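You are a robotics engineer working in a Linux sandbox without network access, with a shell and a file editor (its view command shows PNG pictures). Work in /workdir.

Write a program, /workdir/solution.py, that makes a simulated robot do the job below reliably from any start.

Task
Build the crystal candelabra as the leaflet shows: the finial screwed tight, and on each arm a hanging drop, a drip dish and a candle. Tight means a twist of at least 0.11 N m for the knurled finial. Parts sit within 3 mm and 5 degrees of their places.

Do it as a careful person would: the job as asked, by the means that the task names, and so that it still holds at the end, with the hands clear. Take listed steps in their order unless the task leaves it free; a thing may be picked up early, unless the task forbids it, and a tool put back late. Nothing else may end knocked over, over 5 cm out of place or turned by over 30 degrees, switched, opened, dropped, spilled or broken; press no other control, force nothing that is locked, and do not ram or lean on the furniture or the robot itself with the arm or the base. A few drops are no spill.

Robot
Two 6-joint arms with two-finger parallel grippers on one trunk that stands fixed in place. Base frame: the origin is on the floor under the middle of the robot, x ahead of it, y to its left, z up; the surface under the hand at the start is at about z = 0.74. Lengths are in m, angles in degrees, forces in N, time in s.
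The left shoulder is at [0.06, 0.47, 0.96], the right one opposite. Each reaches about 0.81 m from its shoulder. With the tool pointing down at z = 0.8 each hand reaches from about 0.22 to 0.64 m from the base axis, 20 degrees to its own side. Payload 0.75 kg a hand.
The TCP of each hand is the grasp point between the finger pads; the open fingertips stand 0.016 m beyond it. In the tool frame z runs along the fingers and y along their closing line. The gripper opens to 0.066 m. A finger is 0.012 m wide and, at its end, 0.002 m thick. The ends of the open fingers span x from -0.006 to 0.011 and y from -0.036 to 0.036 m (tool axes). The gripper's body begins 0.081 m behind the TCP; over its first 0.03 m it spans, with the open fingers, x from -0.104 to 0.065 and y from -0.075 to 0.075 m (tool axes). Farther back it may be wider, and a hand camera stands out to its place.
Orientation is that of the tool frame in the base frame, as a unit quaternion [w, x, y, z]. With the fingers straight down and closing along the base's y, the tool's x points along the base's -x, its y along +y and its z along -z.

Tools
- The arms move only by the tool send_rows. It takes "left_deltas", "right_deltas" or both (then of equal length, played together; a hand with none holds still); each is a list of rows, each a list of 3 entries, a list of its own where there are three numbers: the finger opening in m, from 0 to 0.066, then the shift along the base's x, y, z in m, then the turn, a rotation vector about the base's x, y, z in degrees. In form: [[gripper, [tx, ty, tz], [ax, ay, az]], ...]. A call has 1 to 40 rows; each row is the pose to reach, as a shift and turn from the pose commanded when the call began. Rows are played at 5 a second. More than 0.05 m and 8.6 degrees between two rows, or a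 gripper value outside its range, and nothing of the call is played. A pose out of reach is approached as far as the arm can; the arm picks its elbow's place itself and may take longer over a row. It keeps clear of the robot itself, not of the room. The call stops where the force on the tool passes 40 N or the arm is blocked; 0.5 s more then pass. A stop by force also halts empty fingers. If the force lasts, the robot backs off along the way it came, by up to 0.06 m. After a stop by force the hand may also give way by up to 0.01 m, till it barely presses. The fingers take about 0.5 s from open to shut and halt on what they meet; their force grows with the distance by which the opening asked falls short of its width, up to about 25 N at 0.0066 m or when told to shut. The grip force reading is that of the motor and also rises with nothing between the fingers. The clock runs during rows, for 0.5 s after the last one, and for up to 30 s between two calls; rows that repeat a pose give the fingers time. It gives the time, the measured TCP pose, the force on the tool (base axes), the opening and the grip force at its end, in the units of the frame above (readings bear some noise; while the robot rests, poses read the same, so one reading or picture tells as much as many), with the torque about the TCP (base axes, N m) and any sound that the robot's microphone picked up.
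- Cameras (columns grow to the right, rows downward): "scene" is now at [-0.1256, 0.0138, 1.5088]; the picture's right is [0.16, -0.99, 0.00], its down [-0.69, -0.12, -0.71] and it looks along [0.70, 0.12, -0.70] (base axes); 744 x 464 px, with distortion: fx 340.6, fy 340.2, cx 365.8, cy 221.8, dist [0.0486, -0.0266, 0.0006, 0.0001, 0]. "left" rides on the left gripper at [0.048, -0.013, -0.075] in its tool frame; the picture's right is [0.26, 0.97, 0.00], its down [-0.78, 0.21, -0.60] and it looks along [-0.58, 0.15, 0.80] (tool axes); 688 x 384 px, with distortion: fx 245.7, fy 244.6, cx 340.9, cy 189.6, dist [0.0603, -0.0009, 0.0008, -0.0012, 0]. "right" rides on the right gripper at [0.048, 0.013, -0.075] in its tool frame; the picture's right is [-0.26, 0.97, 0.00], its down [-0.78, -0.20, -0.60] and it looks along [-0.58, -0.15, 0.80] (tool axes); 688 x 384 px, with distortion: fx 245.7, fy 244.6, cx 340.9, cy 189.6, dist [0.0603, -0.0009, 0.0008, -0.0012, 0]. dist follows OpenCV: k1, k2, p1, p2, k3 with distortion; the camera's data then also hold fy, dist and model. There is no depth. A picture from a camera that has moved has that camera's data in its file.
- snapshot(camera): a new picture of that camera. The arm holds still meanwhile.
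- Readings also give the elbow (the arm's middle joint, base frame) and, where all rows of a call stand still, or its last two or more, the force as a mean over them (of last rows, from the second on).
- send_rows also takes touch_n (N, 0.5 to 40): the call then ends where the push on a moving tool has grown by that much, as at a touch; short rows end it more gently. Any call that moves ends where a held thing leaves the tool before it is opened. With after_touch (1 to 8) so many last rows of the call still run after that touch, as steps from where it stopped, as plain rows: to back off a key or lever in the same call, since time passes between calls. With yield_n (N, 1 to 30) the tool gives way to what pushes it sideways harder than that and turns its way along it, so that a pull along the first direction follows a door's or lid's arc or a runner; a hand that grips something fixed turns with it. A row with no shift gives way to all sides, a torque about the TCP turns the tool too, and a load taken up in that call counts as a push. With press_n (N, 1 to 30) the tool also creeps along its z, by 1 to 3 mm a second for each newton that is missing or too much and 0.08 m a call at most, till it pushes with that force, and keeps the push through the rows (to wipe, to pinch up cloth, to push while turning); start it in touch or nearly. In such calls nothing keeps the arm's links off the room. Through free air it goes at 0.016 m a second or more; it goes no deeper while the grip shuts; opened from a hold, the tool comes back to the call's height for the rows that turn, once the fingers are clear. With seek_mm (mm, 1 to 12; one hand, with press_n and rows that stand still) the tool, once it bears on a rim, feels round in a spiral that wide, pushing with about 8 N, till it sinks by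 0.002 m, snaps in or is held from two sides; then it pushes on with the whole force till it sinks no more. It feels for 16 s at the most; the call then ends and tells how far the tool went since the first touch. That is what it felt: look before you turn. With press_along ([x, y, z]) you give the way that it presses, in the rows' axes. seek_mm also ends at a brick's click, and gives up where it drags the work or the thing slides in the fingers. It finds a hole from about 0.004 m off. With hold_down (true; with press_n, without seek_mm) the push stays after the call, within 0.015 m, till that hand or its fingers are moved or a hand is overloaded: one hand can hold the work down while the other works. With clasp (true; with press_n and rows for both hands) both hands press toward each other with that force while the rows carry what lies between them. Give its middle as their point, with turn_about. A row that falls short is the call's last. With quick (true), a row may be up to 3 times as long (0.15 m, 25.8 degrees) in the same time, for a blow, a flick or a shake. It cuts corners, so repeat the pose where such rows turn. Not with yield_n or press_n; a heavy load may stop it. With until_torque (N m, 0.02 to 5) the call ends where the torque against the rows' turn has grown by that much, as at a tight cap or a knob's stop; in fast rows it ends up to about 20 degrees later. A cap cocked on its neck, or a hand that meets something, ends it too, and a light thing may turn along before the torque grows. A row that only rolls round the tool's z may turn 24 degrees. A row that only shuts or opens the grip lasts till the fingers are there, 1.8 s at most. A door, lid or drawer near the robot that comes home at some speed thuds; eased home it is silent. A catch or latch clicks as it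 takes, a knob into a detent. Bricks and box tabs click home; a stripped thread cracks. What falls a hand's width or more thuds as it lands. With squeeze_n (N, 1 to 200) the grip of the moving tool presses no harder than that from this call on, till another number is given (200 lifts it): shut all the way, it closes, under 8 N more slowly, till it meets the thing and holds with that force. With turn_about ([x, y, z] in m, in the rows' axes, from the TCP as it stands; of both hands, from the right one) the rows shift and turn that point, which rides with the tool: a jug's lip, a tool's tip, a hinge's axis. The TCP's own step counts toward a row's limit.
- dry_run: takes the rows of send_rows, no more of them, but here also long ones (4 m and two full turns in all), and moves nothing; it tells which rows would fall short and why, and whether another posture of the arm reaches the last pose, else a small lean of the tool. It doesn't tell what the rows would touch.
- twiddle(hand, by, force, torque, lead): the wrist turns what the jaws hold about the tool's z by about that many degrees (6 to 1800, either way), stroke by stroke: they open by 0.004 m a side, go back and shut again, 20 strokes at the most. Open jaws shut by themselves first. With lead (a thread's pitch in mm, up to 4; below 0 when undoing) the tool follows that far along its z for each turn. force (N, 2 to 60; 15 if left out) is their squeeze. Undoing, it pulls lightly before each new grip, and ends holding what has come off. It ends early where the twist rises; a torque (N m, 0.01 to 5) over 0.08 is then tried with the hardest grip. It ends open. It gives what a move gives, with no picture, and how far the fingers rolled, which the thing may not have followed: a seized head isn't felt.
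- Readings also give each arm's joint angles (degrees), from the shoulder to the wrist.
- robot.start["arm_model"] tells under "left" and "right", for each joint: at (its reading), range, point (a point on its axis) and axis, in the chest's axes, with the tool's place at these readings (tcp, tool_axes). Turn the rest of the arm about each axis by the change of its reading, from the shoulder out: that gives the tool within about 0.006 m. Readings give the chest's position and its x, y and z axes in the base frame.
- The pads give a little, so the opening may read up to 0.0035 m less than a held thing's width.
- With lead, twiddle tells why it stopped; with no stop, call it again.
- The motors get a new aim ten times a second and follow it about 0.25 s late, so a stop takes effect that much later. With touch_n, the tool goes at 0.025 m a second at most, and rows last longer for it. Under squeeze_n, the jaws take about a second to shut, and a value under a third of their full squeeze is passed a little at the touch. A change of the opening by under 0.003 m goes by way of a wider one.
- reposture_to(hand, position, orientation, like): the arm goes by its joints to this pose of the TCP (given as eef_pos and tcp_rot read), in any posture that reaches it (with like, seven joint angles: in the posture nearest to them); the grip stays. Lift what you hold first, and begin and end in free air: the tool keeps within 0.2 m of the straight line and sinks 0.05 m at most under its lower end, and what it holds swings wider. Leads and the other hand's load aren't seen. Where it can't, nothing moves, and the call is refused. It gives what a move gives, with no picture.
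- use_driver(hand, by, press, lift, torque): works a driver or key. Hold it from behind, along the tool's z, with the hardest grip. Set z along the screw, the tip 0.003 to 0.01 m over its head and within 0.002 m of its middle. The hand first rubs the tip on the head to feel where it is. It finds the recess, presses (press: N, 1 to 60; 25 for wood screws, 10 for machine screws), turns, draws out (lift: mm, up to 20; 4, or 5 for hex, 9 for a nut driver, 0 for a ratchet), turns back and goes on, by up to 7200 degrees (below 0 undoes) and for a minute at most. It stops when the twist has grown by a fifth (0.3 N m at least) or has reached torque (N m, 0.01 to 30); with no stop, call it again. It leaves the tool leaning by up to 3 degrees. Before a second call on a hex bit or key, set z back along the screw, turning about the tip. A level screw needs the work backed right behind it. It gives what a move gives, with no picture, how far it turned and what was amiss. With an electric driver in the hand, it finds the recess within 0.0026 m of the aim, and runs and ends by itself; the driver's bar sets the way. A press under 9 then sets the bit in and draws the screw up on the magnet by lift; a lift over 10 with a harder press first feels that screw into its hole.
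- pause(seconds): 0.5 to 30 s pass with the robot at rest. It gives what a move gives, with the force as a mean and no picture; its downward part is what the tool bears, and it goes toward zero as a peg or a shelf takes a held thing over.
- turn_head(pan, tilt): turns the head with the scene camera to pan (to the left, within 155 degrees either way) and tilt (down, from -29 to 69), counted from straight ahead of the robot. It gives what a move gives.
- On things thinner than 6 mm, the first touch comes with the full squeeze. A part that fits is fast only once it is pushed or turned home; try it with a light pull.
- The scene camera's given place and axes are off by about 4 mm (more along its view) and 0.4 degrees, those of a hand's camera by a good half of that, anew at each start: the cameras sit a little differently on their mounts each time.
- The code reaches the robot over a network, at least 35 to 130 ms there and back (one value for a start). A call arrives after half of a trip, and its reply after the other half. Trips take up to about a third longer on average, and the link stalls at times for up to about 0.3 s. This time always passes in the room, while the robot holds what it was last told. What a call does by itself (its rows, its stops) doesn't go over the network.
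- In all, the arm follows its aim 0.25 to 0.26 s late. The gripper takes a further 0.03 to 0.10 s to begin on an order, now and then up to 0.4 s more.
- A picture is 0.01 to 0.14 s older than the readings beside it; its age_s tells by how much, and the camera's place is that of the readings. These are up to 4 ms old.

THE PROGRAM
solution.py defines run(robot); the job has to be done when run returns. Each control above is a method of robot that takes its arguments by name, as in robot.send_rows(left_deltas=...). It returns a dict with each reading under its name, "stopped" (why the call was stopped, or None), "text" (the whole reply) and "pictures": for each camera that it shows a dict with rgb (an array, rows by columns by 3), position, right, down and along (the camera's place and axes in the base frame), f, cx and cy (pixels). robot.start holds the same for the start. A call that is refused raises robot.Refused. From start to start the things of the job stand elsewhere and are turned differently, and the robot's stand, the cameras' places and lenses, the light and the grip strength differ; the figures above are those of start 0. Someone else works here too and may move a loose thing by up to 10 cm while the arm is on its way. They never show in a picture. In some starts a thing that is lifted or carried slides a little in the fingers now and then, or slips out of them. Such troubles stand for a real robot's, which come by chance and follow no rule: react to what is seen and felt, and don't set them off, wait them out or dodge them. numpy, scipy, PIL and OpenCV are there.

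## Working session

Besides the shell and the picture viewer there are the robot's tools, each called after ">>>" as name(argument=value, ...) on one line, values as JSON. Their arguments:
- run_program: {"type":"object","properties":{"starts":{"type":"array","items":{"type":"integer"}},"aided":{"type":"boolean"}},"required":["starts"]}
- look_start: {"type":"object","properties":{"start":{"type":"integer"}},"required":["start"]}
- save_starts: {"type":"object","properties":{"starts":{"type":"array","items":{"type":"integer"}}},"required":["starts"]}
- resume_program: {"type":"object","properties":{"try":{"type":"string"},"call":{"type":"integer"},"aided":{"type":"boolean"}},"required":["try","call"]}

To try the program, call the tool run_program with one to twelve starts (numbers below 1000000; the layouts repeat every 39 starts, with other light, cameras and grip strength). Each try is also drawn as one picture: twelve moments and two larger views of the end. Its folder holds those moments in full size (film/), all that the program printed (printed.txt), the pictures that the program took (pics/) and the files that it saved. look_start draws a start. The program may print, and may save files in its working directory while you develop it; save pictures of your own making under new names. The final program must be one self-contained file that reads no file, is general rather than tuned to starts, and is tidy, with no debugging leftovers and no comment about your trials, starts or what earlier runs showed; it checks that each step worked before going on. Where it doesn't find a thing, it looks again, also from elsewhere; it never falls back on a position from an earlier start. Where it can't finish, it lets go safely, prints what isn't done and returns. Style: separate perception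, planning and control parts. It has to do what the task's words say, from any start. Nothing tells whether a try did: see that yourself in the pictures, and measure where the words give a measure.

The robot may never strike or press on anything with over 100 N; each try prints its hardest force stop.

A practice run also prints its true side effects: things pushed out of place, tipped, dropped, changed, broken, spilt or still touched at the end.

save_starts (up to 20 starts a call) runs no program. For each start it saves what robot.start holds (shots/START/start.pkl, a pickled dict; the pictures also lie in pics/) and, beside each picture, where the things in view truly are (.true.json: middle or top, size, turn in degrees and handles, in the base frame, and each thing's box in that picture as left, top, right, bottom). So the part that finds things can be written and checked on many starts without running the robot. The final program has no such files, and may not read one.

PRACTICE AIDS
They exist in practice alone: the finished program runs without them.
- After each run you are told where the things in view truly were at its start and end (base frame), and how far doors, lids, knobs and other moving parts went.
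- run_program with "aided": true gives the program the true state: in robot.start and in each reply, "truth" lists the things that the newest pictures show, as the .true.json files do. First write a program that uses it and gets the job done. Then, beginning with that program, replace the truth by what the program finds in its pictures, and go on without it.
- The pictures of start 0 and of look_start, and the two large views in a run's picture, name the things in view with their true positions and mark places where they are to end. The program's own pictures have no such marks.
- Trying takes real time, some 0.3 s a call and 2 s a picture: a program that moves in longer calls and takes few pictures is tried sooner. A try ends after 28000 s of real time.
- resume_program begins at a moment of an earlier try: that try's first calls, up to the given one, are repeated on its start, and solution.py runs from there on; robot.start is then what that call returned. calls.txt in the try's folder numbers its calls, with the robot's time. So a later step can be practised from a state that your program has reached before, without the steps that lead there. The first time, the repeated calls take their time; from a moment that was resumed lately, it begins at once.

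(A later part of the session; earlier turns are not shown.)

```bash
cd /workdir && cat src/70_skills.py
```

```text
# ======================================================================================================================
# Skills: looking, taking, passing on and putting
# ======================================================================================================================

LOOSE = spread_of([3, 3, 1], [2, 2, 4])  # how far a loose thing may have shifted unnoticed
SLIP = spread_of([2.5, 0.3, 2.5], [0.7, 6, 3])  # a held thing in the fingers
ROCKING, AT_REST = spread_of(0.3, [2.5, 1.2, 1.2]), spread_of([0.4, 0.4, 0.2], [0.9, 0.4, 0.5])  # an arm in its socket
SEATED = {kind: spread_of([0.7, 0.7, 1.5], 1.3) for kind in PARTS} | {ARM: AT_REST, DROP: spread_of([2.5, 0.7, 0.4], 1)}
HEAD_POSES = (7, 45), (0, 55), (22, 42), (-12, 42)
HEADROOM = 0.13  # the height of parts that have not been found yet
RELIEF = 6.5  # N of the stand's weight that a hand takes while it slides it
NECK = 0.0205  # the opening below which the stand's stem is about to slip out of the fingers
TORQUE = 0.17  # N m, for a finial that needs 0.11
HOVER = 0.004  # the gap from which a part starts to feel for its opening
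STRIDES = {COLUMN: 0.12, ARM: 0.007, DROP: 0.012, DISH: 0.03, CANDLE: 0.011}  # how far a part goes in between two looks
FEELS = {COLUMN: 2, FINIAL: 2, ARM: 2, DROP: 0.8, DISH: 1.6, CANDLE: 2}  # N, to find the opening
PUSHES = {COLUMN: 3, ARM: 3, DROP: 0.7, DISH: 2, CANDLE: 4.5}  # N, to seat the part


def parked(side):
    outward = -handedness(side)
    return joints_for(side, pose((0.26, 0.48 * outward, 1.1), about(Z, 10 * outward) @ about(Y, 170)))[0]


def spiral(way, radii):
    """Offsets that circle round a direction at these radii, nine to a turn."""
    return np.asarray(radii)[:, None] * turns_about(2, 40 * np.arange(len(radii)))[:, :, 0] @ aligning(Z, way).T


class Skills:
    """Each skill looks, plans and moves, checks its result, and raises a Setback if that is not as it should be."""

    def __init__(self, robot):
        self.rig = Rig(robot)
        self.world, self.hands, self.room = self.rig.world, self.rig.hands, Room()
        self.planner = Planner(self.world, self.room)
        self.lost_at = []

    def other(self, hand):
        return self.hands[self.planner.other(hand.limb).side]

    # Moving

    def go(self, hand, joints, opening=None):
        """Goes to a posture if there is a free way, and tells so; the empty fingers may change their opening meanwhile."""
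        path = self.planner.route(hand.limb, joints, max(hand.limb.opening, opening or 0))
        if path is not None:
            hand.opening = hand.opening if opening is None else opening
            hand.follow(path)
        return path is not None

    def park(self, *hands):
        for hand in 2 * hands:
            if np.abs(hand.limb.joints - parked(hand.side)).max() > 4:
                self.go(hand, parked(hand.side))

    def go_first(self, moves):
        """Makes the first of the moves, each (hand, tool frame, opening), that has a free way; returns its index."""
        for index, (hand, tool, opening) in enumerate(moves):
            if self.other(hand).load is None:
                self.park(self.other(hand))
            if self.go(hand, hand.limb.joints_for(tool)[0], opening):
                return index
        raise Setback("no arm finds a free way there")

    def go_and_see(self, hand, viewpoints):
        return any(self.go(hand, joints, WIDE_OPEN) for joints in viewpoints[:16:4])

    def approach(self, options):
        """Goes to the standoff of the first of the options, each (choice, body), that has a free way, and returns it."""
        options = options[:8]
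        try:
            return options[self.go_first([(self.hands[choice.limb.side], choice.standoff, choice.grasp.opening)
                                          for choice, _ in options])]
        except Setback:
            self.planner.failures += [(body.kind, choice.tool) for choice, body in options[::3]]
            raise

    def back_off(self, hand, shift):
        """A short straight retreat, as far as the arm gets."""
        for share in (1, 0.5):
            with suppress(Setback):
                return hand.slide(shifted(hand.limb.frame, share * shift), 0.014)
        hand.rest()

    # Looking

    def look(self, hand, *loose, witness=None, pushed=None):
        """Pictures from the hand's camera and the witness's; held things, the named ones and a pushed arm may have shifted."""
        slacks = {body: LOOSE for body in loose}
        if pushed is not None and pushed.kind is ARM:
            slacks[pushed] = self.world.play(pushed, pushed.frame, ROCKING)
        slacks.update({body: self.world.play(body, body.parent.frame @ pose(PAD), SLIP) for body in self.world.bodies
                       if isinstance(body.parent, Limb)})
        return self.world.observe([self.rig.picture(each.side) for each in (hand, witness) if each is not None], slacks)

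    def glance(self):
        return self.world.observe([self.rig.picture("scene")])[0]

    def overview(self):
        self.park(*self.hands.values())
        return self.glance()

    def inspect(self, point, distance, count, sights, *loose):
        """Pictures of a point from directions that are not among the earlier sights."""
        pictures = []
        for hand in sorted(self.hands.values(), key=lambda hand: length(shoulder(hand.side) - point)):
            while len(pictures) < count and hand.load is None:
                self.park(self.other(hand))
                if not self.go_and_see(hand, self.planner.lookouts(hand.limb, point, distance, sights)):
                    break
                pictures += self.look(hand, *loose)
                sights.append(unit(point - self.world.cameras[hand.side].frame[:3, 3]))
        return pictures

    def examine(self, body):
        """Close pictures from several sides settle which way round a loose part lies."""
        pictures, sights = [], []
        for count in (3, 2):
            pictures += self.inspect(body.middle, 0.18, count, sights, body)
            merit = Search(self.world, pictures, [body]).reconsider_loose(body) if pictures else 1
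            if not merit:
                self.lose(body, "is not where it seemed to be")
            if merit > 0.55:
                break
        body.sure = True

    def wake(self):
        """Lifts the arms out of the head camera's view, and finds the boards and the stand."""
        for side, hand in self.hands.items():
            self.world.observe_fingers(Picture(side, self.rig.robot.start["pictures"][side], self.world.postures()))
        for side, hand in self.hands.items():
            hand.follow([np.clip(hand.limb.joints - [0, 25, 0, 0, 0, 0], JOINT_LOW, JOINT_HIGH)])
            hand.jump(parked(side))
            self.room.cover(hand.limb.spheres(hand.limb.joints, WIDE_OPEN)[0])
        for pan, tilt in HEAD_POSES:
            self.rig.call("turn_head", pan=pan, tilt=tilt)
            self.world.cameras.pop("scene", None)
            picture = self.rig.picture("scene")
            view = self.world.view(picture)
            boards = find_boards(view)
            if boards:
                break
        else:
            raise Setback("the two boards are not to be seen")
        self.room.leaflet = find_leaflet(view)
        for kind, frame in boards:
            self.world.add(kind, frame, spread_of([8, 8, 0.3], [0.1, 0.1, 2]))
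        stand = self.world.add(STAND, find_stand(view), spread_of([8, 8, 0.3], [0.1, 0.1, 5]))
        stand.local = stand.local @ pose(turn=about(Z, socket_turn([view], stand)[0]))
        self.world.observe([picture])
        self.cover()
        return picture

    def cover(self):
        for body in self.world.bodies:
            self.room.cover(apply(body.frame, body.kind.mesh.vertices * ((2.5, 2.5, 1) if body.kind is STAND else 1)))

    def survey(self):
        """Pictures that cover the boards and the table beside them."""
        pictures = []
        for board, outward in zip(self.world.all(ARM_BOARD) + self.world.all(CANDLE_BOARD), (Y, -Y)):
            middle, sights = board.frame[:3, 3] + 0.03 * Z, []
            for offset in (0.1 * outward - 0.05 * X, 0.1 * outward + 0.07 * X, 0.05 * X - 0.04 * outward, -0.07 * X):
                pictures += self.inspect(middle + offset, 0.31, 1, sights)
        return pictures

    def hunt(self, pictures):
        """Looks for missing parts: where they were lost, then all over, then wherever their colour shows."""
        missing = lambda: any(self.world.missing(kind) for kind in PARTS)
        self.room.floor, visited = TABLE + HEADROOM, []
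        try:
            pictures = pictures or [self.overview()]
            for point in self.lost_at:
                pictures += self.inspect(np.r_[point[:2], TABLE + 0.03], 0.28, 3, [])
            if self.lost_at:
                Search(self.world, pictures).run(0.62)
            if missing():
                pictures += self.survey()
            for enough in (0.62, 0.6, 0.58, 0.56, 0.53, 0.5):
                search = Search(self.world, pictures[:1] + pictures[1:][-14:])
                search.run(enough)
                if not missing():
                    break
                spots = [spot for spot in search.unexplained() if sum(length(spot - old) < 0.05 for old in visited) < 2]
                if spots:
                    visited.append(min(spots, key=lambda spot: sum(length(spot - old) < 0.05 for old in visited)))
                    pictures += self.inspect(np.r_[visited[-1][:2], TABLE + 0.03], 0.24, 3, [])
        finally:
            self.room.floor, self.lost_at = TABLE, []
            self.cover()

    def lose(self, body, why):
        self.forget(body)
        raise Setback(f"the {body.kind.name} {why}")

    def forget(self, body):
        """A part is gone from its place; the stand is kept, as it is never far."""
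        if body.kind is not STAND:
            self.lost_at.append(body.middle)
            self.world.remove(body)

    # Taking

    def close_in(self, hand, body, choice):
        """From the standoff, brings the fingers round the body as it is seen from there, and shuts them."""
        relative = inverse(body.frame) @ choice.tool
        try:
            for back, tolerance in ((0.022, 0.003), (0, 0.0012)):
                self.look(hand, body)
                if body.misses and body.parent is None:
                    self.lose(body, "is no longer where it was")
                tool = body.frame @ relative
                if length((tool - choice.tool)[:3, 3]) > 0.012 or abs((tool - choice.tool)[2, 2]) > 0.15:
                    raise Setback(f"the {body.kind.name} does not lie as expected")
                hand.slide(backed(tool, back, choice.way), 0.012)
                hand.settle(backed(tool, back, choice.way), tolerance)
            hand.grip(0)
            if not -2 < (hand.limb.opening - choice.grasp.width) / body.kind.leeway < 1:
                raise Setback(f"the fingers missed the {body.kind.name}")
        except Setback:
            if body in self.world.bodies:
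                self.planner.failures.append((body.kind, choice.tool))
                body.sure = False
            self.let_go(hand, choice.grasp.opening, choice.way)
            raise
        hand.grasp, hand.width, hand.troubles = choice.grasp, hand.limb.opening, 0

    def let_go(self, hand, opening, way=Z):
        hand.rest()
        hand.grip(opening)
        self.back_off(hand, -0.05 * hand.limb.frame[:3, :3] @ way)

    def seize(self, options):
        """Grips a thing by the first of these ways that is open; returns the hand and the choice."""
        choice, body = self.approach(options)
        hand = self.hands[choice.limb.side]
        self.close_in(hand, body, choice)
        if body.kind is not STAND:
            self.world.grip(hand.limb, body, choice.grasp)
        return hand, choice

    def take(self, bodies, seats):
        """Picks up one of the loose parts, in a way that suits one of the seats."""
        hand, _ = self.seize(self.planner.best_picks(bodies, seats))
        hand.slide(shifted(hand.limb.frame, LIFT * Z))
        self.check_load(hand)

    def check_load(self, hand, witness=None, pushed=None):
        """Makes sure that the hand still holds its part, and sees how it lies in the fingers, where it may have swung."""
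        body = hand.load
        if hand.limb.opening < 0.004:
            self.lose(body, "has left the fingers")
        pictures = self.look(hand, witness=witness, pushed=pushed)
        if body.misses:
            pad, closing = apply(hand.limb.frame, PAD), hand.limb.frame[:3, 1]
            swings = [turned_about(body.frame, about(closing, angle), pad) for angle in range(-90, 91, 10)]
            Search(self.world, pictures, [body]).reconsider(body, swings)

    def pass_on(self, giver, choice, tool):
        """Holds the part out at this tool frame, and lets the other hand take it."""
        taker, body = self.other(giver), giver.load
        relative = inverse(tool @ body.local) @ choice.tool
        self.go_first([(giver, tool, None)])
        self.check_load(giver)
        choice.tool = body.frame @ relative
        self.seize([(choice, body)])
        self.let_go(giver, min(giver.width + SPARE, WIDE_OPEN))
        self.check_load(taker, giver)
        self.park(giver)

    # Putting

    def set_down(self, hand, choices=None):
        """Puts the held part on the first of the resting places that has a free way."""
        body, choices = hand.load, choices or self.planner.resting_places(hand.limb, hand.load)
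        place = choices[self.go_first([(hand, shifted(choice.tool, LIFT * Z), None) for choice in choices])].tool @ body.local
        hand.slide(shifted(place, 0.008 * Z) @ inverse(body.local))
        self.check_load(hand)
        hand.slide(shifted(place, -0.001 * Z) @ inverse(body.local), 0.003)
        self.world.attach(body, None)
        self.world.loosen(body, LOOSE)
        body.sure = False
        self.let_go(hand, min(hand.width + SPARE, WIDE_OPEN))
        self.look(hand, body)
        self.cover()

    def put(self, hand, choices):
        """Brings the held part onto the first of the seats that has a free way, and lets go of it."""
        placings = [Placing(hand.load, choice.seat, choice.tool) for choice in choices]
        index = self.go_first([(hand, placing.tool(short_of(hand.load.kind, WAITING)), None) for placing in placings])
        self.work_in(hand, placings[index], True)

    def mend(self, seat, removable):
        """Grips a part that is not home on its seat, and works it in again."""
        seat.mendings += 1
        hand, _ = self.seize(self.planner.mendings(seat))
        placing, seat.part = Placing(seat.part, seat, hand.limb.frame), None
        self.work_in(hand, placing, removable)

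    def work_in(self, hand, placing, removable):
        """Seats the held part under the eye of the other hand. If that fails, a removable part is taken back out."""
        try:
            if self.go_and_see(self.other(hand), self.planner.side_views(hand.limb, placing)):
                placing.witness = self.other(hand)
            self.watch(hand, placing)
            if not placing.entered and removable:
                self.enter(hand, placing)
            if placing.body.kind is not FINIAL:
                self.insert(hand, placing)
        except Setback:
            placing.seat.penalty += 0.5
            if hand.load is None:
                raise
            if removable:
                self.withdraw(hand, placing)
                raise
        self.leave(hand, placing)

    def leave(self, hand, placing):
        """Lets go of a part on its seat, and looks at it."""
        body, seat, kind = placing.body, placing.seat, placing.body.kind
        short = max(-placing.offset @ way_in(kind) - 0.001, 0)
        self.world.attach(body, seat.base)
        self.world.place(body, seat.rest @ pose(-short * way_in(kind)), SEATED[kind], TIPS[kind] * (kind is DROP))
        seat.part, body.misses = body, 0
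        self.unburden(seat.base)
        self.let_go(hand, min(hand.width + SPARE, WIDE_OPEN))
        seat.done = evident(body, self.look(hand, body, witness=placing.witness), 1) and seat.filled

    def unburden(self, base):
        """An arm that is no longer pushed falls back to its rest."""
        if base.kind is ARM:
            self.world.place(base, min([socket @ DROOP for socket in SOCKETS], key=lambda rest: length(rest - base.local)), AT_REST)

    def watch(self, hand, placing, pushing=False):
        """A look at the held part and its seat."""
        self.check_load(hand, placing.witness, placing.seat.base if pushing else None)
        if placing.seat.base.root.misses > 1:
            raise Setback("the stand is no longer where it was")
        if placing.body.misses > 3:
            raise Setback(f"the {placing.body.kind.name} does not show in the fingers")

    def withdraw(self, hand, placing):
        """Takes the held part back along its way in."""
        kind = placing.body.kind
        if kind is DROP:
            self.back_off(hand, (WAYS_IN[kind][0, 2] - placing.offset[2]) * Z)
        self.back_off(hand, -placing.way * max(placing.depth + WAITING, 0))
        self.unburden(placing.seat.base)

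    def enter(self, hand, placing):
        """Sets the part's leading end on its opening with a light push, and circles until it has slipped in."""
        kind, drift = placing.body.kind, np.zeros(3)
        for attempt in range(5):
            if placing.depth > -HOVER / 2:
                hand.slide(shifted(hand.limb.frame, -(max(placing.depth, 0.002) + HOVER) * placing.way))
                self.unburden(placing.seat.base)
            hand.slide(placing.tool(short_of(kind, HOVER)))
            self.watch(hand, placing)
            if length(placing.aside) > 0.002:
                hand.slide(placing.tool(short_of(kind, HOVER)))
            past = 0.0025 * (kind is DROP) + 0.0005 * attempt
            descent = [placing.tool(short_of(kind, gap)) for gap in np.linspace(HOVER, -past, 4)[1:]]
            radii = np.r_[0, np.linspace(0.6, 2.8 + 0.4 * attempt, 31), 1.5, 0] * MM
            tools = descent + list(shifted(descent[-1], spiral(placing.way, radii) - drift))
            forces = FEELS[kind] * np.r_[0, 0, 0, np.linspace(0.75, 1.25, 32), 1.5, 1.75] * (1 + attempt / 8)
            hand.press(tools, placing.tip, np.outer(forces, placing.way))
            self.watch(hand, placing, True)
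            if placing.entered:
                return
            drift = np.clip(drift + 0.6 * placing.aside, -0.003, 0.003)
        raise Setback(f"the {kind.name} does not find its opening")

    def insert(self, hand, placing):
        """Works the part in stride by stride, circling a little so that it does not jam, and pushes it onto its seat."""
        kind, stalls = placing.body.kind, 0
        full = length(np.subtract(*WAYS_IN[kind]))
        while True:
            start = min(placing.depth, full - 0.002)
            goal = full if full - start < 1.3 * STRIDES[kind] else start + STRIDES[kind]
            depths = np.linspace(start, goal, 10 + int((goal - start) / 0.006) + 9 * stalls)
            tools = np.array([placing.tool(short_of(kind, -depth)) for depth in depths])
            radii = (1.2 + 0.6 * stalls) * MM * np.minimum(np.arange(len(depths))[::-1] / 2, 1)
            forces = np.linspace(0.75 * FEELS[kind], PUSHES[kind] if goal == full else FEELS[kind], len(depths)) * (1 + stalls / 2)
            hand.press(shifted(tools, spiral(placing.way, radii)), placing.tip, np.outer(forces, placing.way))
            self.watch(hand, placing, True)
            stalls += placing.depth < start + 0.3 * (goal - start)
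            if placing.depth > full - 0.0018 or stalls > 1 and placing.depth > full - 0.005:
                break
            if stalls > 2 or length(placing.aside) > 0.009:
                raise Setback(f"the {kind.name} sticks on its way in")
        if kind is DROP:
            self.hang(hand, placing)

    def hang(self, hand, placing):
        """Lowers a drop onto its fork, against the end of the slot."""
        for attempt in range(3):
            past = 0.001 * (1 + attempt) * way_in(DROP)
            tools = [placing.tool(past + height * Z) for height in np.linspace(max(placing.offset[2], 0.002), 0, 7)]
            with suppress(Setback):
                hand.press(tools, placing.tip, (0.5 + 0.2 * attempt) * (placing.way - np.outer(np.linspace(0, 1, 7) ** 3, Z)))
            self.watch(hand, placing, True)
            if placing.offset[0] < 0.0012 and placing.offset[2] < 0.0025 and placing.body.frame[2, 2] > 0.94:
                return
        if placing.offset[0] > 0.005 or placing.offset[2] > 0.005:
            raise Setback("the drop does not come to hang")

    def screw(self, seat):
        """Runs the finial down with a light grip, stroke by stroke, and tightens it with a hard one."""
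        finial, down = seat.part, False
        choice, _ = self.approach([(choice, finial) for choice in self.planner.screwings(finial)])
        hand = self.hands[choice.limb.side]
        try:
            self.look(hand, finial)
            hand.slide(backed(choice.tool, 0.015))
            self.look(hand, finial)
            if finial.misses > 1:
                raise Setback("the finial is not on the rod")
            hand.slide(choice.tool)
            half = self.planner.roll_range(hand.limb, [finial])
            for _ in range(int(THREAD / PITCH * 1.6 * 180 / half) + 4):
                stopped = self.stroke(hand, finial, half, down)
                if down and stopped:
                    seat.local = shifted(SEATS[FINIAL], -THREAD * Z)
                    self.world.place(finial, shifted(finial.local, (seat.local - finial.local)[:3, 3] / 2), SEATED[FINIAL])
                    return
                down = stopped
            raise Setback("the finial does not get tight")
        finally:
            seat.done = False
            self.let_go(hand, 0.045)

    def stroke(self, hand, finial, half, hard):
        """Rolls the open hand back, grips the finial and turns it on; returns whether its twist stopped the hand."""
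        place = finial.parent.frame @ pose(finial.local[2, 3] * Z)
        joints = hand.limb.joints_for(place @ SCREWING.frame)[0]
        hand.follow([np.r_[joints[:5], -half * handedness(hand.side)]])
        hand.settle(pose(apply(place, SCREWING.frame[:3, 3]), aligning(hand.limb.frame[:3, 2], -place[:3, 2])
                         @ hand.limb.frame[:3, :3]), 0.0012, 0.007 * Z, Z)
        hand.grip(0, squeeze_n=200 if hard else 7)
        gripped, start = hand.limb.opening > SCREWING.width - 0.005, hand.limb.joints[5]
        stopped = hand.roll(min(2 * half, 78), 2, until_torque=TORQUE) if hard else hand.roll(2 * half, until_torque=0.07)
        height = finial.local[2, 3] - PITCH * abs(hand.limb.joints[5] - start) / 360
        finial.local = pose(max(height, SEATS[FINIAL][2, 3] - THREAD) * Z)
        hand.rest()
        hand.grip(0.045, squeeze_n=200)
        if not gripped:
            raise Setback("the fingers missed the finial")
        return stopped is not None

    def confirm(self, seat):
        """Looks from several sides whether the part sits where it belongs; one that has come off counts as loose or lost."""
        body, pictures, sights = seat.part, [], []
        for distance in (0.19, 0.17, 0.15):
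            pictures += self.inspect(body.middle, distance, 2, sights, body)
            found = evident(body, pictures, 2) or not pictures
            if found and (seat.filled or len(pictures) > 3):
                break
        if not found:
            rest, search = seat.base.frame @ seat.rest, Search(self.world, pictures, [body])
            found = search.reconsider(body, [rest, *search.lookalikes(body.kind, rest)[:1]]) > 0.48
        if not found or seat.empty:
            seat.part, body.sure = None, True
            self.world.attach(body, None)
            if not found:
                self.lose(body, "has come off")
            raise Setback(f"the {body.kind.name} is not on its seat")
        return seat.filled

    def slide_stand(self, stand, goal, holds):
        """Draws the stand over the table by its stem."""
        hand, choice = self.seize(holds)
        held, pull = hand.limb.frame, 0.5 * DRAG
        stem = apply(inverse(held), apply(stand.frame @ choice.grasp.frame, PAD))
        try:
            for _ in range(16):
                here = apply(hand.limb.frame, stem)
                rest = (goal[:3, 3] - here) * [1, 1, 0]
                step = unit(rest) * min(length(rest), 0.02)
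                if length(rest) < 0.007 or pull > 1.4 * DRAG or hand.limb.opening < NECK:
                    break
                if hand.haul(shifted(held, (here + step - apply(held, stem)) * [1, 1, 0]), pull * unit(rest) + RELIEF * Z):
                    break
                pull += 5 * np.clip(0.8 - (apply(hand.limb.frame, stem) - here) @ step / (step @ step), -0.6, 1)
        finally:
            hand.rest()
            stand.local = pose(np.r_[apply(hand.limb.frame, stem)[:2], stand.local[2, 3]], stand.local[:3, :3])
            self.world.loosen(stand, spread_of([6, 6, 0.01], [0.01, 0.01, 10]))
            stand.misses, self.planner.site = 1, None
            self.let_go(hand, choice.grasp.opening)
            self.find_turn(stand, self.overview())

    def find_turn(self, stand, picture):
        view = self.world.view(picture)
        arms = [body for body in self.world.all(ARM) if body.parent is stand]
        stand.local = stand.local @ pose(turn=about(Z, arms_turn(view, stand, arms) if arms else socket_turn([view], stand)[0]))
        self.world.loosen(stand, spread_of([2, 2, 0.01], [0.01, 0.01, 4]))
        self.world.observe([picture])
        self.cover()

    def locate(self, stand, picture):
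        view = self.world.view(picture, [body for body in self.world.bodies if body.root is stand])
        stand.local, stand.misses = pose(find_stand(view)[:3, 3], stand.local[:3, :3]), 1
        self.world.loosen(stand, spread_of([8, 8, 0.01], [0.01, 0.01, 1]))
        self.find_turn(stand, picture)

    def find_stand_again(self, stand):
        """If the stand is not in its place, finds it roughly so that the arms can get clear, and then well."""
        picture, before = self.glance(), stand.local
        if stand.misses:
            self.locate(stand, picture)
            if stand.misses:
                stand.local = before
            self.locate(stand, self.overview())
```

```bash
cd /workdir && cat src/80_job.py src/60_control.py
```

```text
# ======================================================================================================================
# The job
# ======================================================================================================================


class Job:
    """The leaflet's steps in their order. Each move is chosen anew from what is then known, so a setback undoes little."""
    SETBACKS, MOVES = 16, 70  # allowed between two parts that get done
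    MENDINGS, SLIDES = 3, 8  # allowed for one seat, and for the stand

    def __init__(self, robot):
        self.skills = Skills(robot)
        self.world, self.planner = self.skills.world, self.skills.planner
        self.known_seats, self.slides = {}, 0
        self.passes = self.relays = 0  # hand-overs since the part was taken up, and times that it was set down again
        self.site_ready = self.tight = self.checked = False

    @property
    def stand(self):
        return self.world.all(STAND)[0]

    def seats(self, kind):
        bases = [self.stand] if kind in (COLUMN, FINIAL, ARM) else [seat.part for seat in self.seats(ARM) if seat.part]
        places = SOCKETS if kind is ARM else [SEATS[kind]]
        return [seat for base in bases
                for seat in self.known_seats.setdefault((kind, base), [Seat(kind, base, place) for place in places])]

    def undone(self):
        """How many parts of each kind are not known to sit right."""
        counts = {kind: kind.count - sum(seat.done for seat in self.seats(kind)) if self.world.all(STAND) else kind.count
                  for kind in PARTS}
        counts[FINIAL] |= not self.tight
        return {kind: count for kind, count in counts.items() if count}

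    def holder(self):
        return next((hand for hand in self.skills.hands.values() if hand.load is not None), None)

    def build(self):
        least, moves, setbacks = np.inf, 0, 0
        while self.undone() or not self.checked:
            if sum(self.undone().values()) < least:
                least, moves, setbacks, self.relays = sum(self.undone().values()), 0, 0, 0
            if moves == self.MOVES or setbacks == self.SETBACKS:
                raise Setback("the next step failed too often")
            moves += 1
            try:
                self.take_stock()
                self.move()
            except (Setback, np.linalg.LinAlgError) as setback:
                print(f"Trying again, as {setback}.")
                setbacks += 1
                for hand in self.skills.hands.values():
                    hand.troubles += 1

    def take_stock(self):
        """Notices parts that have left a hand or a seat and things that were moved, and looks for lost ones."""
        for hand in self.skills.hands.values():
            if hand.load is not None and hand.limb.opening < hand.width - 0.002:
                self.skills.check_load(hand)
        if self.stand.misses:
            before = self.stand.frame
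            self.skills.find_stand_again(self.stand)
            if length((self.stand.frame - before)[:3, 3]) > 0.006:
                self.planner.site, self.site_ready = None, False
        for body in self.planner.loose(*PARTS):
            if body.misses > 1:
                self.skills.forget(body)
        if self.skills.lost_at and self.holder() is None:
            self.skills.hunt([])
        if self.planner.site is None:
            self.planner.site = self.planner.stand_goal(self.stand, self.undone())

    def move(self):
        if not self.site_ready:
            self.prepare_site()
        elif self.undone():
            self.work_on(next(iter(self.undone())))
        else:
            self.check_all()

    def prepare_site(self):
        """One move toward having the stand where the hands reach all round it, with no parts lying under its arms."""
        planner, stand = self.planner, self.stand
        if self.slides == self.SLIDES or length((planner.site - stand.frame)[:2, 3]) < 0.009:
            planner.site = stand.frame
        obstacles = planner.in_the_way(stand, planner.site) or planner.overshadowed()
        if planner.site is stand.frame and not obstacles:
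            self.site_ready = True
        elif self.holder() is not None:
            self.skills.set_down(self.holder())
        elif obstacles := obstacles or planner.hindrances(lambda skip: min_cost(planner.stand_holds(stand, planner.site, skip)), [stand]):
            self.fetch(obstacles[:1], [])
        else:
            self.slides += 1
            self.skills.slide_stand(stand, planner.site, planner.stand_holds(stand, planner.site))

    def work_on(self, kind):
        """One move toward getting a kind of part mounted."""
        hand, free = self.holder(), [seat for seat in self.seats(kind) if seat.part is None]
        doubtful = [seat for seat in self.seats(kind) if seat.part is not None and not seat.done]
        if hand is not None and hand.load.kind is kind and free and hand.load.misses <= 3:
            self.deliver(hand, free)
        elif hand is not None:
            self.skills.set_down(hand)
        elif doubtful:
            self.settle(doubtful[0])
        elif not free:
            self.skills.screw(self.seats(FINIAL)[0])
            self.tight = True
        elif self.planner.loose(kind):
            self.fetch(self.planner.loose(kind), free)
        else:
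            self.skills.hunt([])
            if not self.planner.loose(kind):
                raise Setback(f"no loose {kind.name} was in sight")

    def fetch(self, bodies, seats):
        """Takes up one of these parts. Before that, makes sure how they lie, and clears other parts or the stand away."""
        hindrances = all(body.sure for body in bodies) and self.planner.hindering(bodies)
        if hindrances:
            bodies, seats = hindrances[-1:], []
        if not all(body.sure for body in bodies):
            return self.skills.examine(next(body for body in bodies if not body.sure))
        site = self.planner.freeing_site(self.stand, bodies, self.undone()) if self.slides < self.SLIDES else None
        if site is not None:
            self.planner.site, self.site_ready = site, False
        else:
            self.passes = 0
            self.skills.take(bodies, seats)

    def deliver(self, hand, seats):
        """Puts the held part in, or changes the grasp on it by a hand-over or by way of the table, whichever is cheapest."""
        planner, limb, body = self.planner, hand.limb, hand.load
        choices = planner.deliveries(limb, body, hand.grasp, seats)
        direct = choices[0].cost + 1.5 * hand.troubles if choices else np.inf
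        passing, plan = HANDOVER_COST - 1 + 1.5 * self.passes, None
        if direct > passing + 2:
            worth = planner.worth(body.kind, seats, planner.solids(limb), 1)[planner.other(limb)]
            plan = planner.handover(limb, body, worth) if direct > passing + 1 + worth.min() or not choices else None
        passing += plan[0].cost if plan else np.inf
        places = planner.resting_places(limb, body, seats) if min(direct, passing) > RELAY_COST + 3 * self.relays else []
        if places and places[0].cost + 2 + 3 * self.relays < min(direct, passing):
            self.relays += 1
            self.skills.set_down(hand, places)
        elif passing < direct:
            self.passes += 1
            self.skills.pass_on(hand, *plan)
        else:
            self.skills.put(hand, choices)

    def settle(self, seat):
        """Looks again at a part that was not seen to sit right, and works it in again if need be."""
        if self.skills.confirm(seat) or seat.kind is FINIAL and not self.tight:
            seat.done = True
        elif seat.mendings == self.MENDINGS:
            print(f"A {seat.kind.name} goes in no farther; it may not sit quite right.")
            seat.done = True
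        elif seat.kind is FINIAL:
            seat.mendings, seat.done, self.tight = seat.mendings + 1, True, False
        else:
            above = self.seats(PARTS[PARTS.index(seat.kind) + 1]) if seat.kind in (COLUMN, ARM, DISH) else []
            self.skills.mend(seat, not any(other.part for other in above))

    def check_all(self):
        """A last look round the candelabra; whatever does not show where it belongs gets a closer one."""
        seats, pictures = [seat for kind in PARTS for seat in self.seats(kind)], []
        for arm in [seat.part for seat in self.seats(ARM)]:
            point = apply(arm.frame, (SEATS[DISH] + SEATS[DROP])[:3, 3] / 2)
            pictures += self.skills.inspect(point, 0.2, 2, [], *[seat.part for seat in seats if arm in (seat.base, seat.part)])
        for seat in seats:
            seat.done = evident(seat.part, pictures, 2) and (seat.filled or seat.mendings == self.MENDINGS)
        self.checked = True

    def wind_up(self):
        """Sets down what is still held, and takes both hands clear."""
        for _ in range(4):
            with suppress(Setback):
                if self.holder() is not None:
                    self.skills.set_down(self.holder())
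        with suppress(Setback):
            self.skills.park(*self.skills.hands.values())


def run(robot):
    job = Job(robot)
    try:
        job.skills.hunt([job.skills.wake()])
        job.build()
        print("The candelabra is built.")
    except Setback as setback:
        print(f"Stopped, as {setback}. Not done:", ", ".join(f"{count} x {kind.name}" for kind, count in job.undone().items()))
    job.wind_up()


# ======================================================================================================================
# Control
# ======================================================================================================================


class Setback(Exception):
    """A step did not work out; the job looks again and tries anew."""


def tool_reading(reply, side):
    return pose(reply[f"{side}_eef_pos"], Rotation.from_quat(np.roll(reply[f"{side}_tcp_rot"], -1)).as_matrix())


def posture_reading(reply, side):
    return joints_for(side, tool_reading(reply, side))[0], reply[f"{side}_opening"]


class Hand:
    """Moves one arm along joint paths and to precise frames, and works its gripper."""

    def __init__(self, rig, side):
        self.rig, self.side, self.limb = rig, side, rig.world.limbs[side]
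        self.command, self.opening = self.limb.joints, WIDE_OPEN
        self.grasp, self.width = None, 0.0  # how the fingers last shut on something, and their opening then
        self.troubles = 0  # setbacks with what they hold
        start = rig.robot.start
        rig.world.mount_camera(side, inverse(tool_reading(start, side)) @ given_frame(start["pictures"][side]))

    @property
    def load(self):
        return self.rig.world.held_by(self.limb)

    def aim(self, joints, directions=0):
        """The command at which the joints come to rest here, when they arrive in these directions."""
        return joints + lead(self.side, joints, directions, self.load.kind.weight if self.load else 0)

    def play(self, commands, **options):
        """Sends joint commands as rows; returns why the robot stopped, or None."""
        frames, reason = list(forward(self.side, np.array(commands))), None
        while frames and reason is None:
            origin, rows = forward(self.side, self.command), []
            while frames and len(rows) < 40 and (not rows or length(rows[-1][2]) < 140):
                step = difference(frames.pop(0), origin)
                rows.append([float(self.opening), step[:3].tolist(), np.degrees(step[3:]).tolist()])
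            reply = self.rig.call("send_rows", **{f"{self.side}_deltas": rows}, **options)
            self.command, reason = commands[-len(frames) - 1], reply["stopped"]
            if reason is not None or "commanded pose is now" in reply["text"]:
                self.jump(self.aim(self.limb.joints))
        return reason

    def jump(self, joints):
        """Goes through free air by an absolute command, after which the command is known for sure."""
        tool, self.command = forward(self.side, joints), self.limb.joints
        self.rig.call("reposture_to", hand=self.side, position=tool[:3, 3].tolist(), like=np.insert(joints, 2, 0).tolist(),
                      orientation=np.roll(Rotation.from_matrix(tool[:3, :3]).as_quat(), 1).tolist())
        self.command = joints

    def drive(self, commands):
        reason = self.play(commands)
        if reason is not None:
            raise Setback(f"the {self.side} arm stopped: {reason}")

    def follow(self, path, pace=0.035):
        """Leads the joints through the postures, at most pace metres a row, allowing for their friction."""
        last, commands, directions = self.limb.joints, [self.command], np.zeros(6)
        for goal in path:
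            way = np.where(np.abs(goal - last) > 0.01, np.sign(goal - last), directions)
            if (way != directions).any():
                commands += between(self.side, commands[-1], self.aim(last, 0.8 * way), 0.04)
            commands += between(self.side, self.aim(last, way), self.aim(goal, way), pace)
            last, directions = goal, way
        self.drive(commands[1:] + commands[-1:] * 2 + [self.aim(last)])

    def postures(self, tools):
        """The postures that take the true tool through these close-lying frames."""
        path, room = self.limb.joints_for(np.array(tools))
        if room.min() < -3.5 or np.abs(np.diff(np.r_[[self.limb.joints], path], axis=0)).max() > 30:
            raise Setback(f"the {self.side} arm cannot reach along the line")
        return path

    def slide(self, tool, pace=0.008):
        """Moves the true tool along a straight line to this frame."""
        start = self.limb.frame
        step = difference(tool, start)
        count = 1 + int(max(length(step[:3]) / 0.016, length(step[3:]) / 0.1))
        self.follow(self.postures([nudged(start, step * k / count) for k in range(1, count + 1)]), pace)

    def miss(self, tool, point=PAD):
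        """How far a point of the tool is from where it would be with the tool at that frame."""
        return apply(self.limb.frame, point) - apply(tool, point)

    def settle(self, tool, tolerance, point=PAD, loose=np.zeros(3)):
        """Brings a point of the tool to its place; errors along the loose direction count less."""
        for _ in range(2):
            error = self.miss(tool, point)
            if length(error - 0.7 * loose * (error @ loose)) < tolerance and length(difference(self.limb.frame, tool)[3:]) < 0.014:
                return
            self.slide(tool)

    def press(self, tools, point, forces):
        """Leads the tool through close-lying frames while a point of its load pushes with a force at each."""
        path = self.postures([turned_about(tool, rotation(np.cross(tool[:3, :3] @ (point - PAD), force) / PAD_STIFFNESS),
                                           apply(tool, PAD)) for tool, force in zip(tools, forces)])
        strains = np.array([strain(self.side, joints, point, force) for joints, force in zip(path, forces)])
        ways = np.clip(np.gradient(np.r_[[self.limb.joints], path + strains], axis=0)[1:] / 0.04, -1, 1)
        commands = [self.aim(joints, way) + extra for joints, way, extra in zip(path, ways, strains)]
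        steps = zip([self.command] + commands, commands + commands[-1:])
        self.drive([row for start, goal in steps for row in between(self.side, start, goal, 0.02)])

    def haul(self, tool, force):
        """Draws a heavy thing toward this tool frame, with a force to spare for its friction; True if the arm stopped."""
        goal = self.postures([tool])[0]
        command = self.aim(goal, np.clip((goal - self.limb.joints) / 0.3, -1, 1)) + strain(self.side, goal, PAD, force)
        return self.play(between(self.side, self.command, command, 0.007)) is not None

    def roll(self, degrees, pace=8, **options):
        """Turns the wrist alone, clockwise as the hand sees it; returns why it stopped early, or None."""
        turns = np.linspace(0, degrees * handedness(self.side), int(abs(degrees) / pace) + 2)[1:]
        return self.play(list(self.command + np.outer(turns, np.eye(6)[5])), **options)

    def rest(self):
        """Takes the pull off the joints, so that nothing springs when the fingers open."""
        self.play(between(self.side, self.command, self.aim(self.limb.joints), 0.02))

    def grip(self, opening, **options):
        self.opening = opening
        self.play([self.command] * 2, **options)


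def between(side, start, goal, pace):
    """Postures from start to goal, so close that the tool moves at most pace metres and 6 degrees between two."""
    frames = forward(side, np.linspace(start, goal, 9))
    steps = np.array([difference(b, a) for a, b in zip(frames, frames[1:])])
    rows = 8 * max(np.linalg.norm(steps[:, :3], axis=1).max() / pace, np.linalg.norm(steps[:, 3:], axis=1).max() / 0.1,
                   np.abs(goal - start).max() / 80)
    return list(np.linspace(start, goal, int(np.ceil(rows)) + 1)[1:]) or [goal]


class Rig:
    """The robot's calls, with every reading passed on to the world estimate."""

    def __init__(self, robot):
        self.robot = robot
        self.world = World({side: posture_reading(robot.start, side) for side in SIDES})
        self.hands = {side: Hand(self, side) for side in SIDES}

    def call(self, name, **arguments):
        try:
            reply = getattr(self.robot, name)(**arguments)
        except self.robot.Refused as refusal:
            raise Setback(f"the robot refused a move ({refusal})") from refusal
        self.world.set_postures({side: posture_reading(reply, side) for side in SIDES})
        return reply

    def picture(self, camera):
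        data = self.robot.snapshot(camera=camera)["pictures"][camera]
        if camera not in self.world.cameras:
            self.world.mount_camera(camera, given_frame(data))
        return Picture(camera, data, self.world.postures())
```

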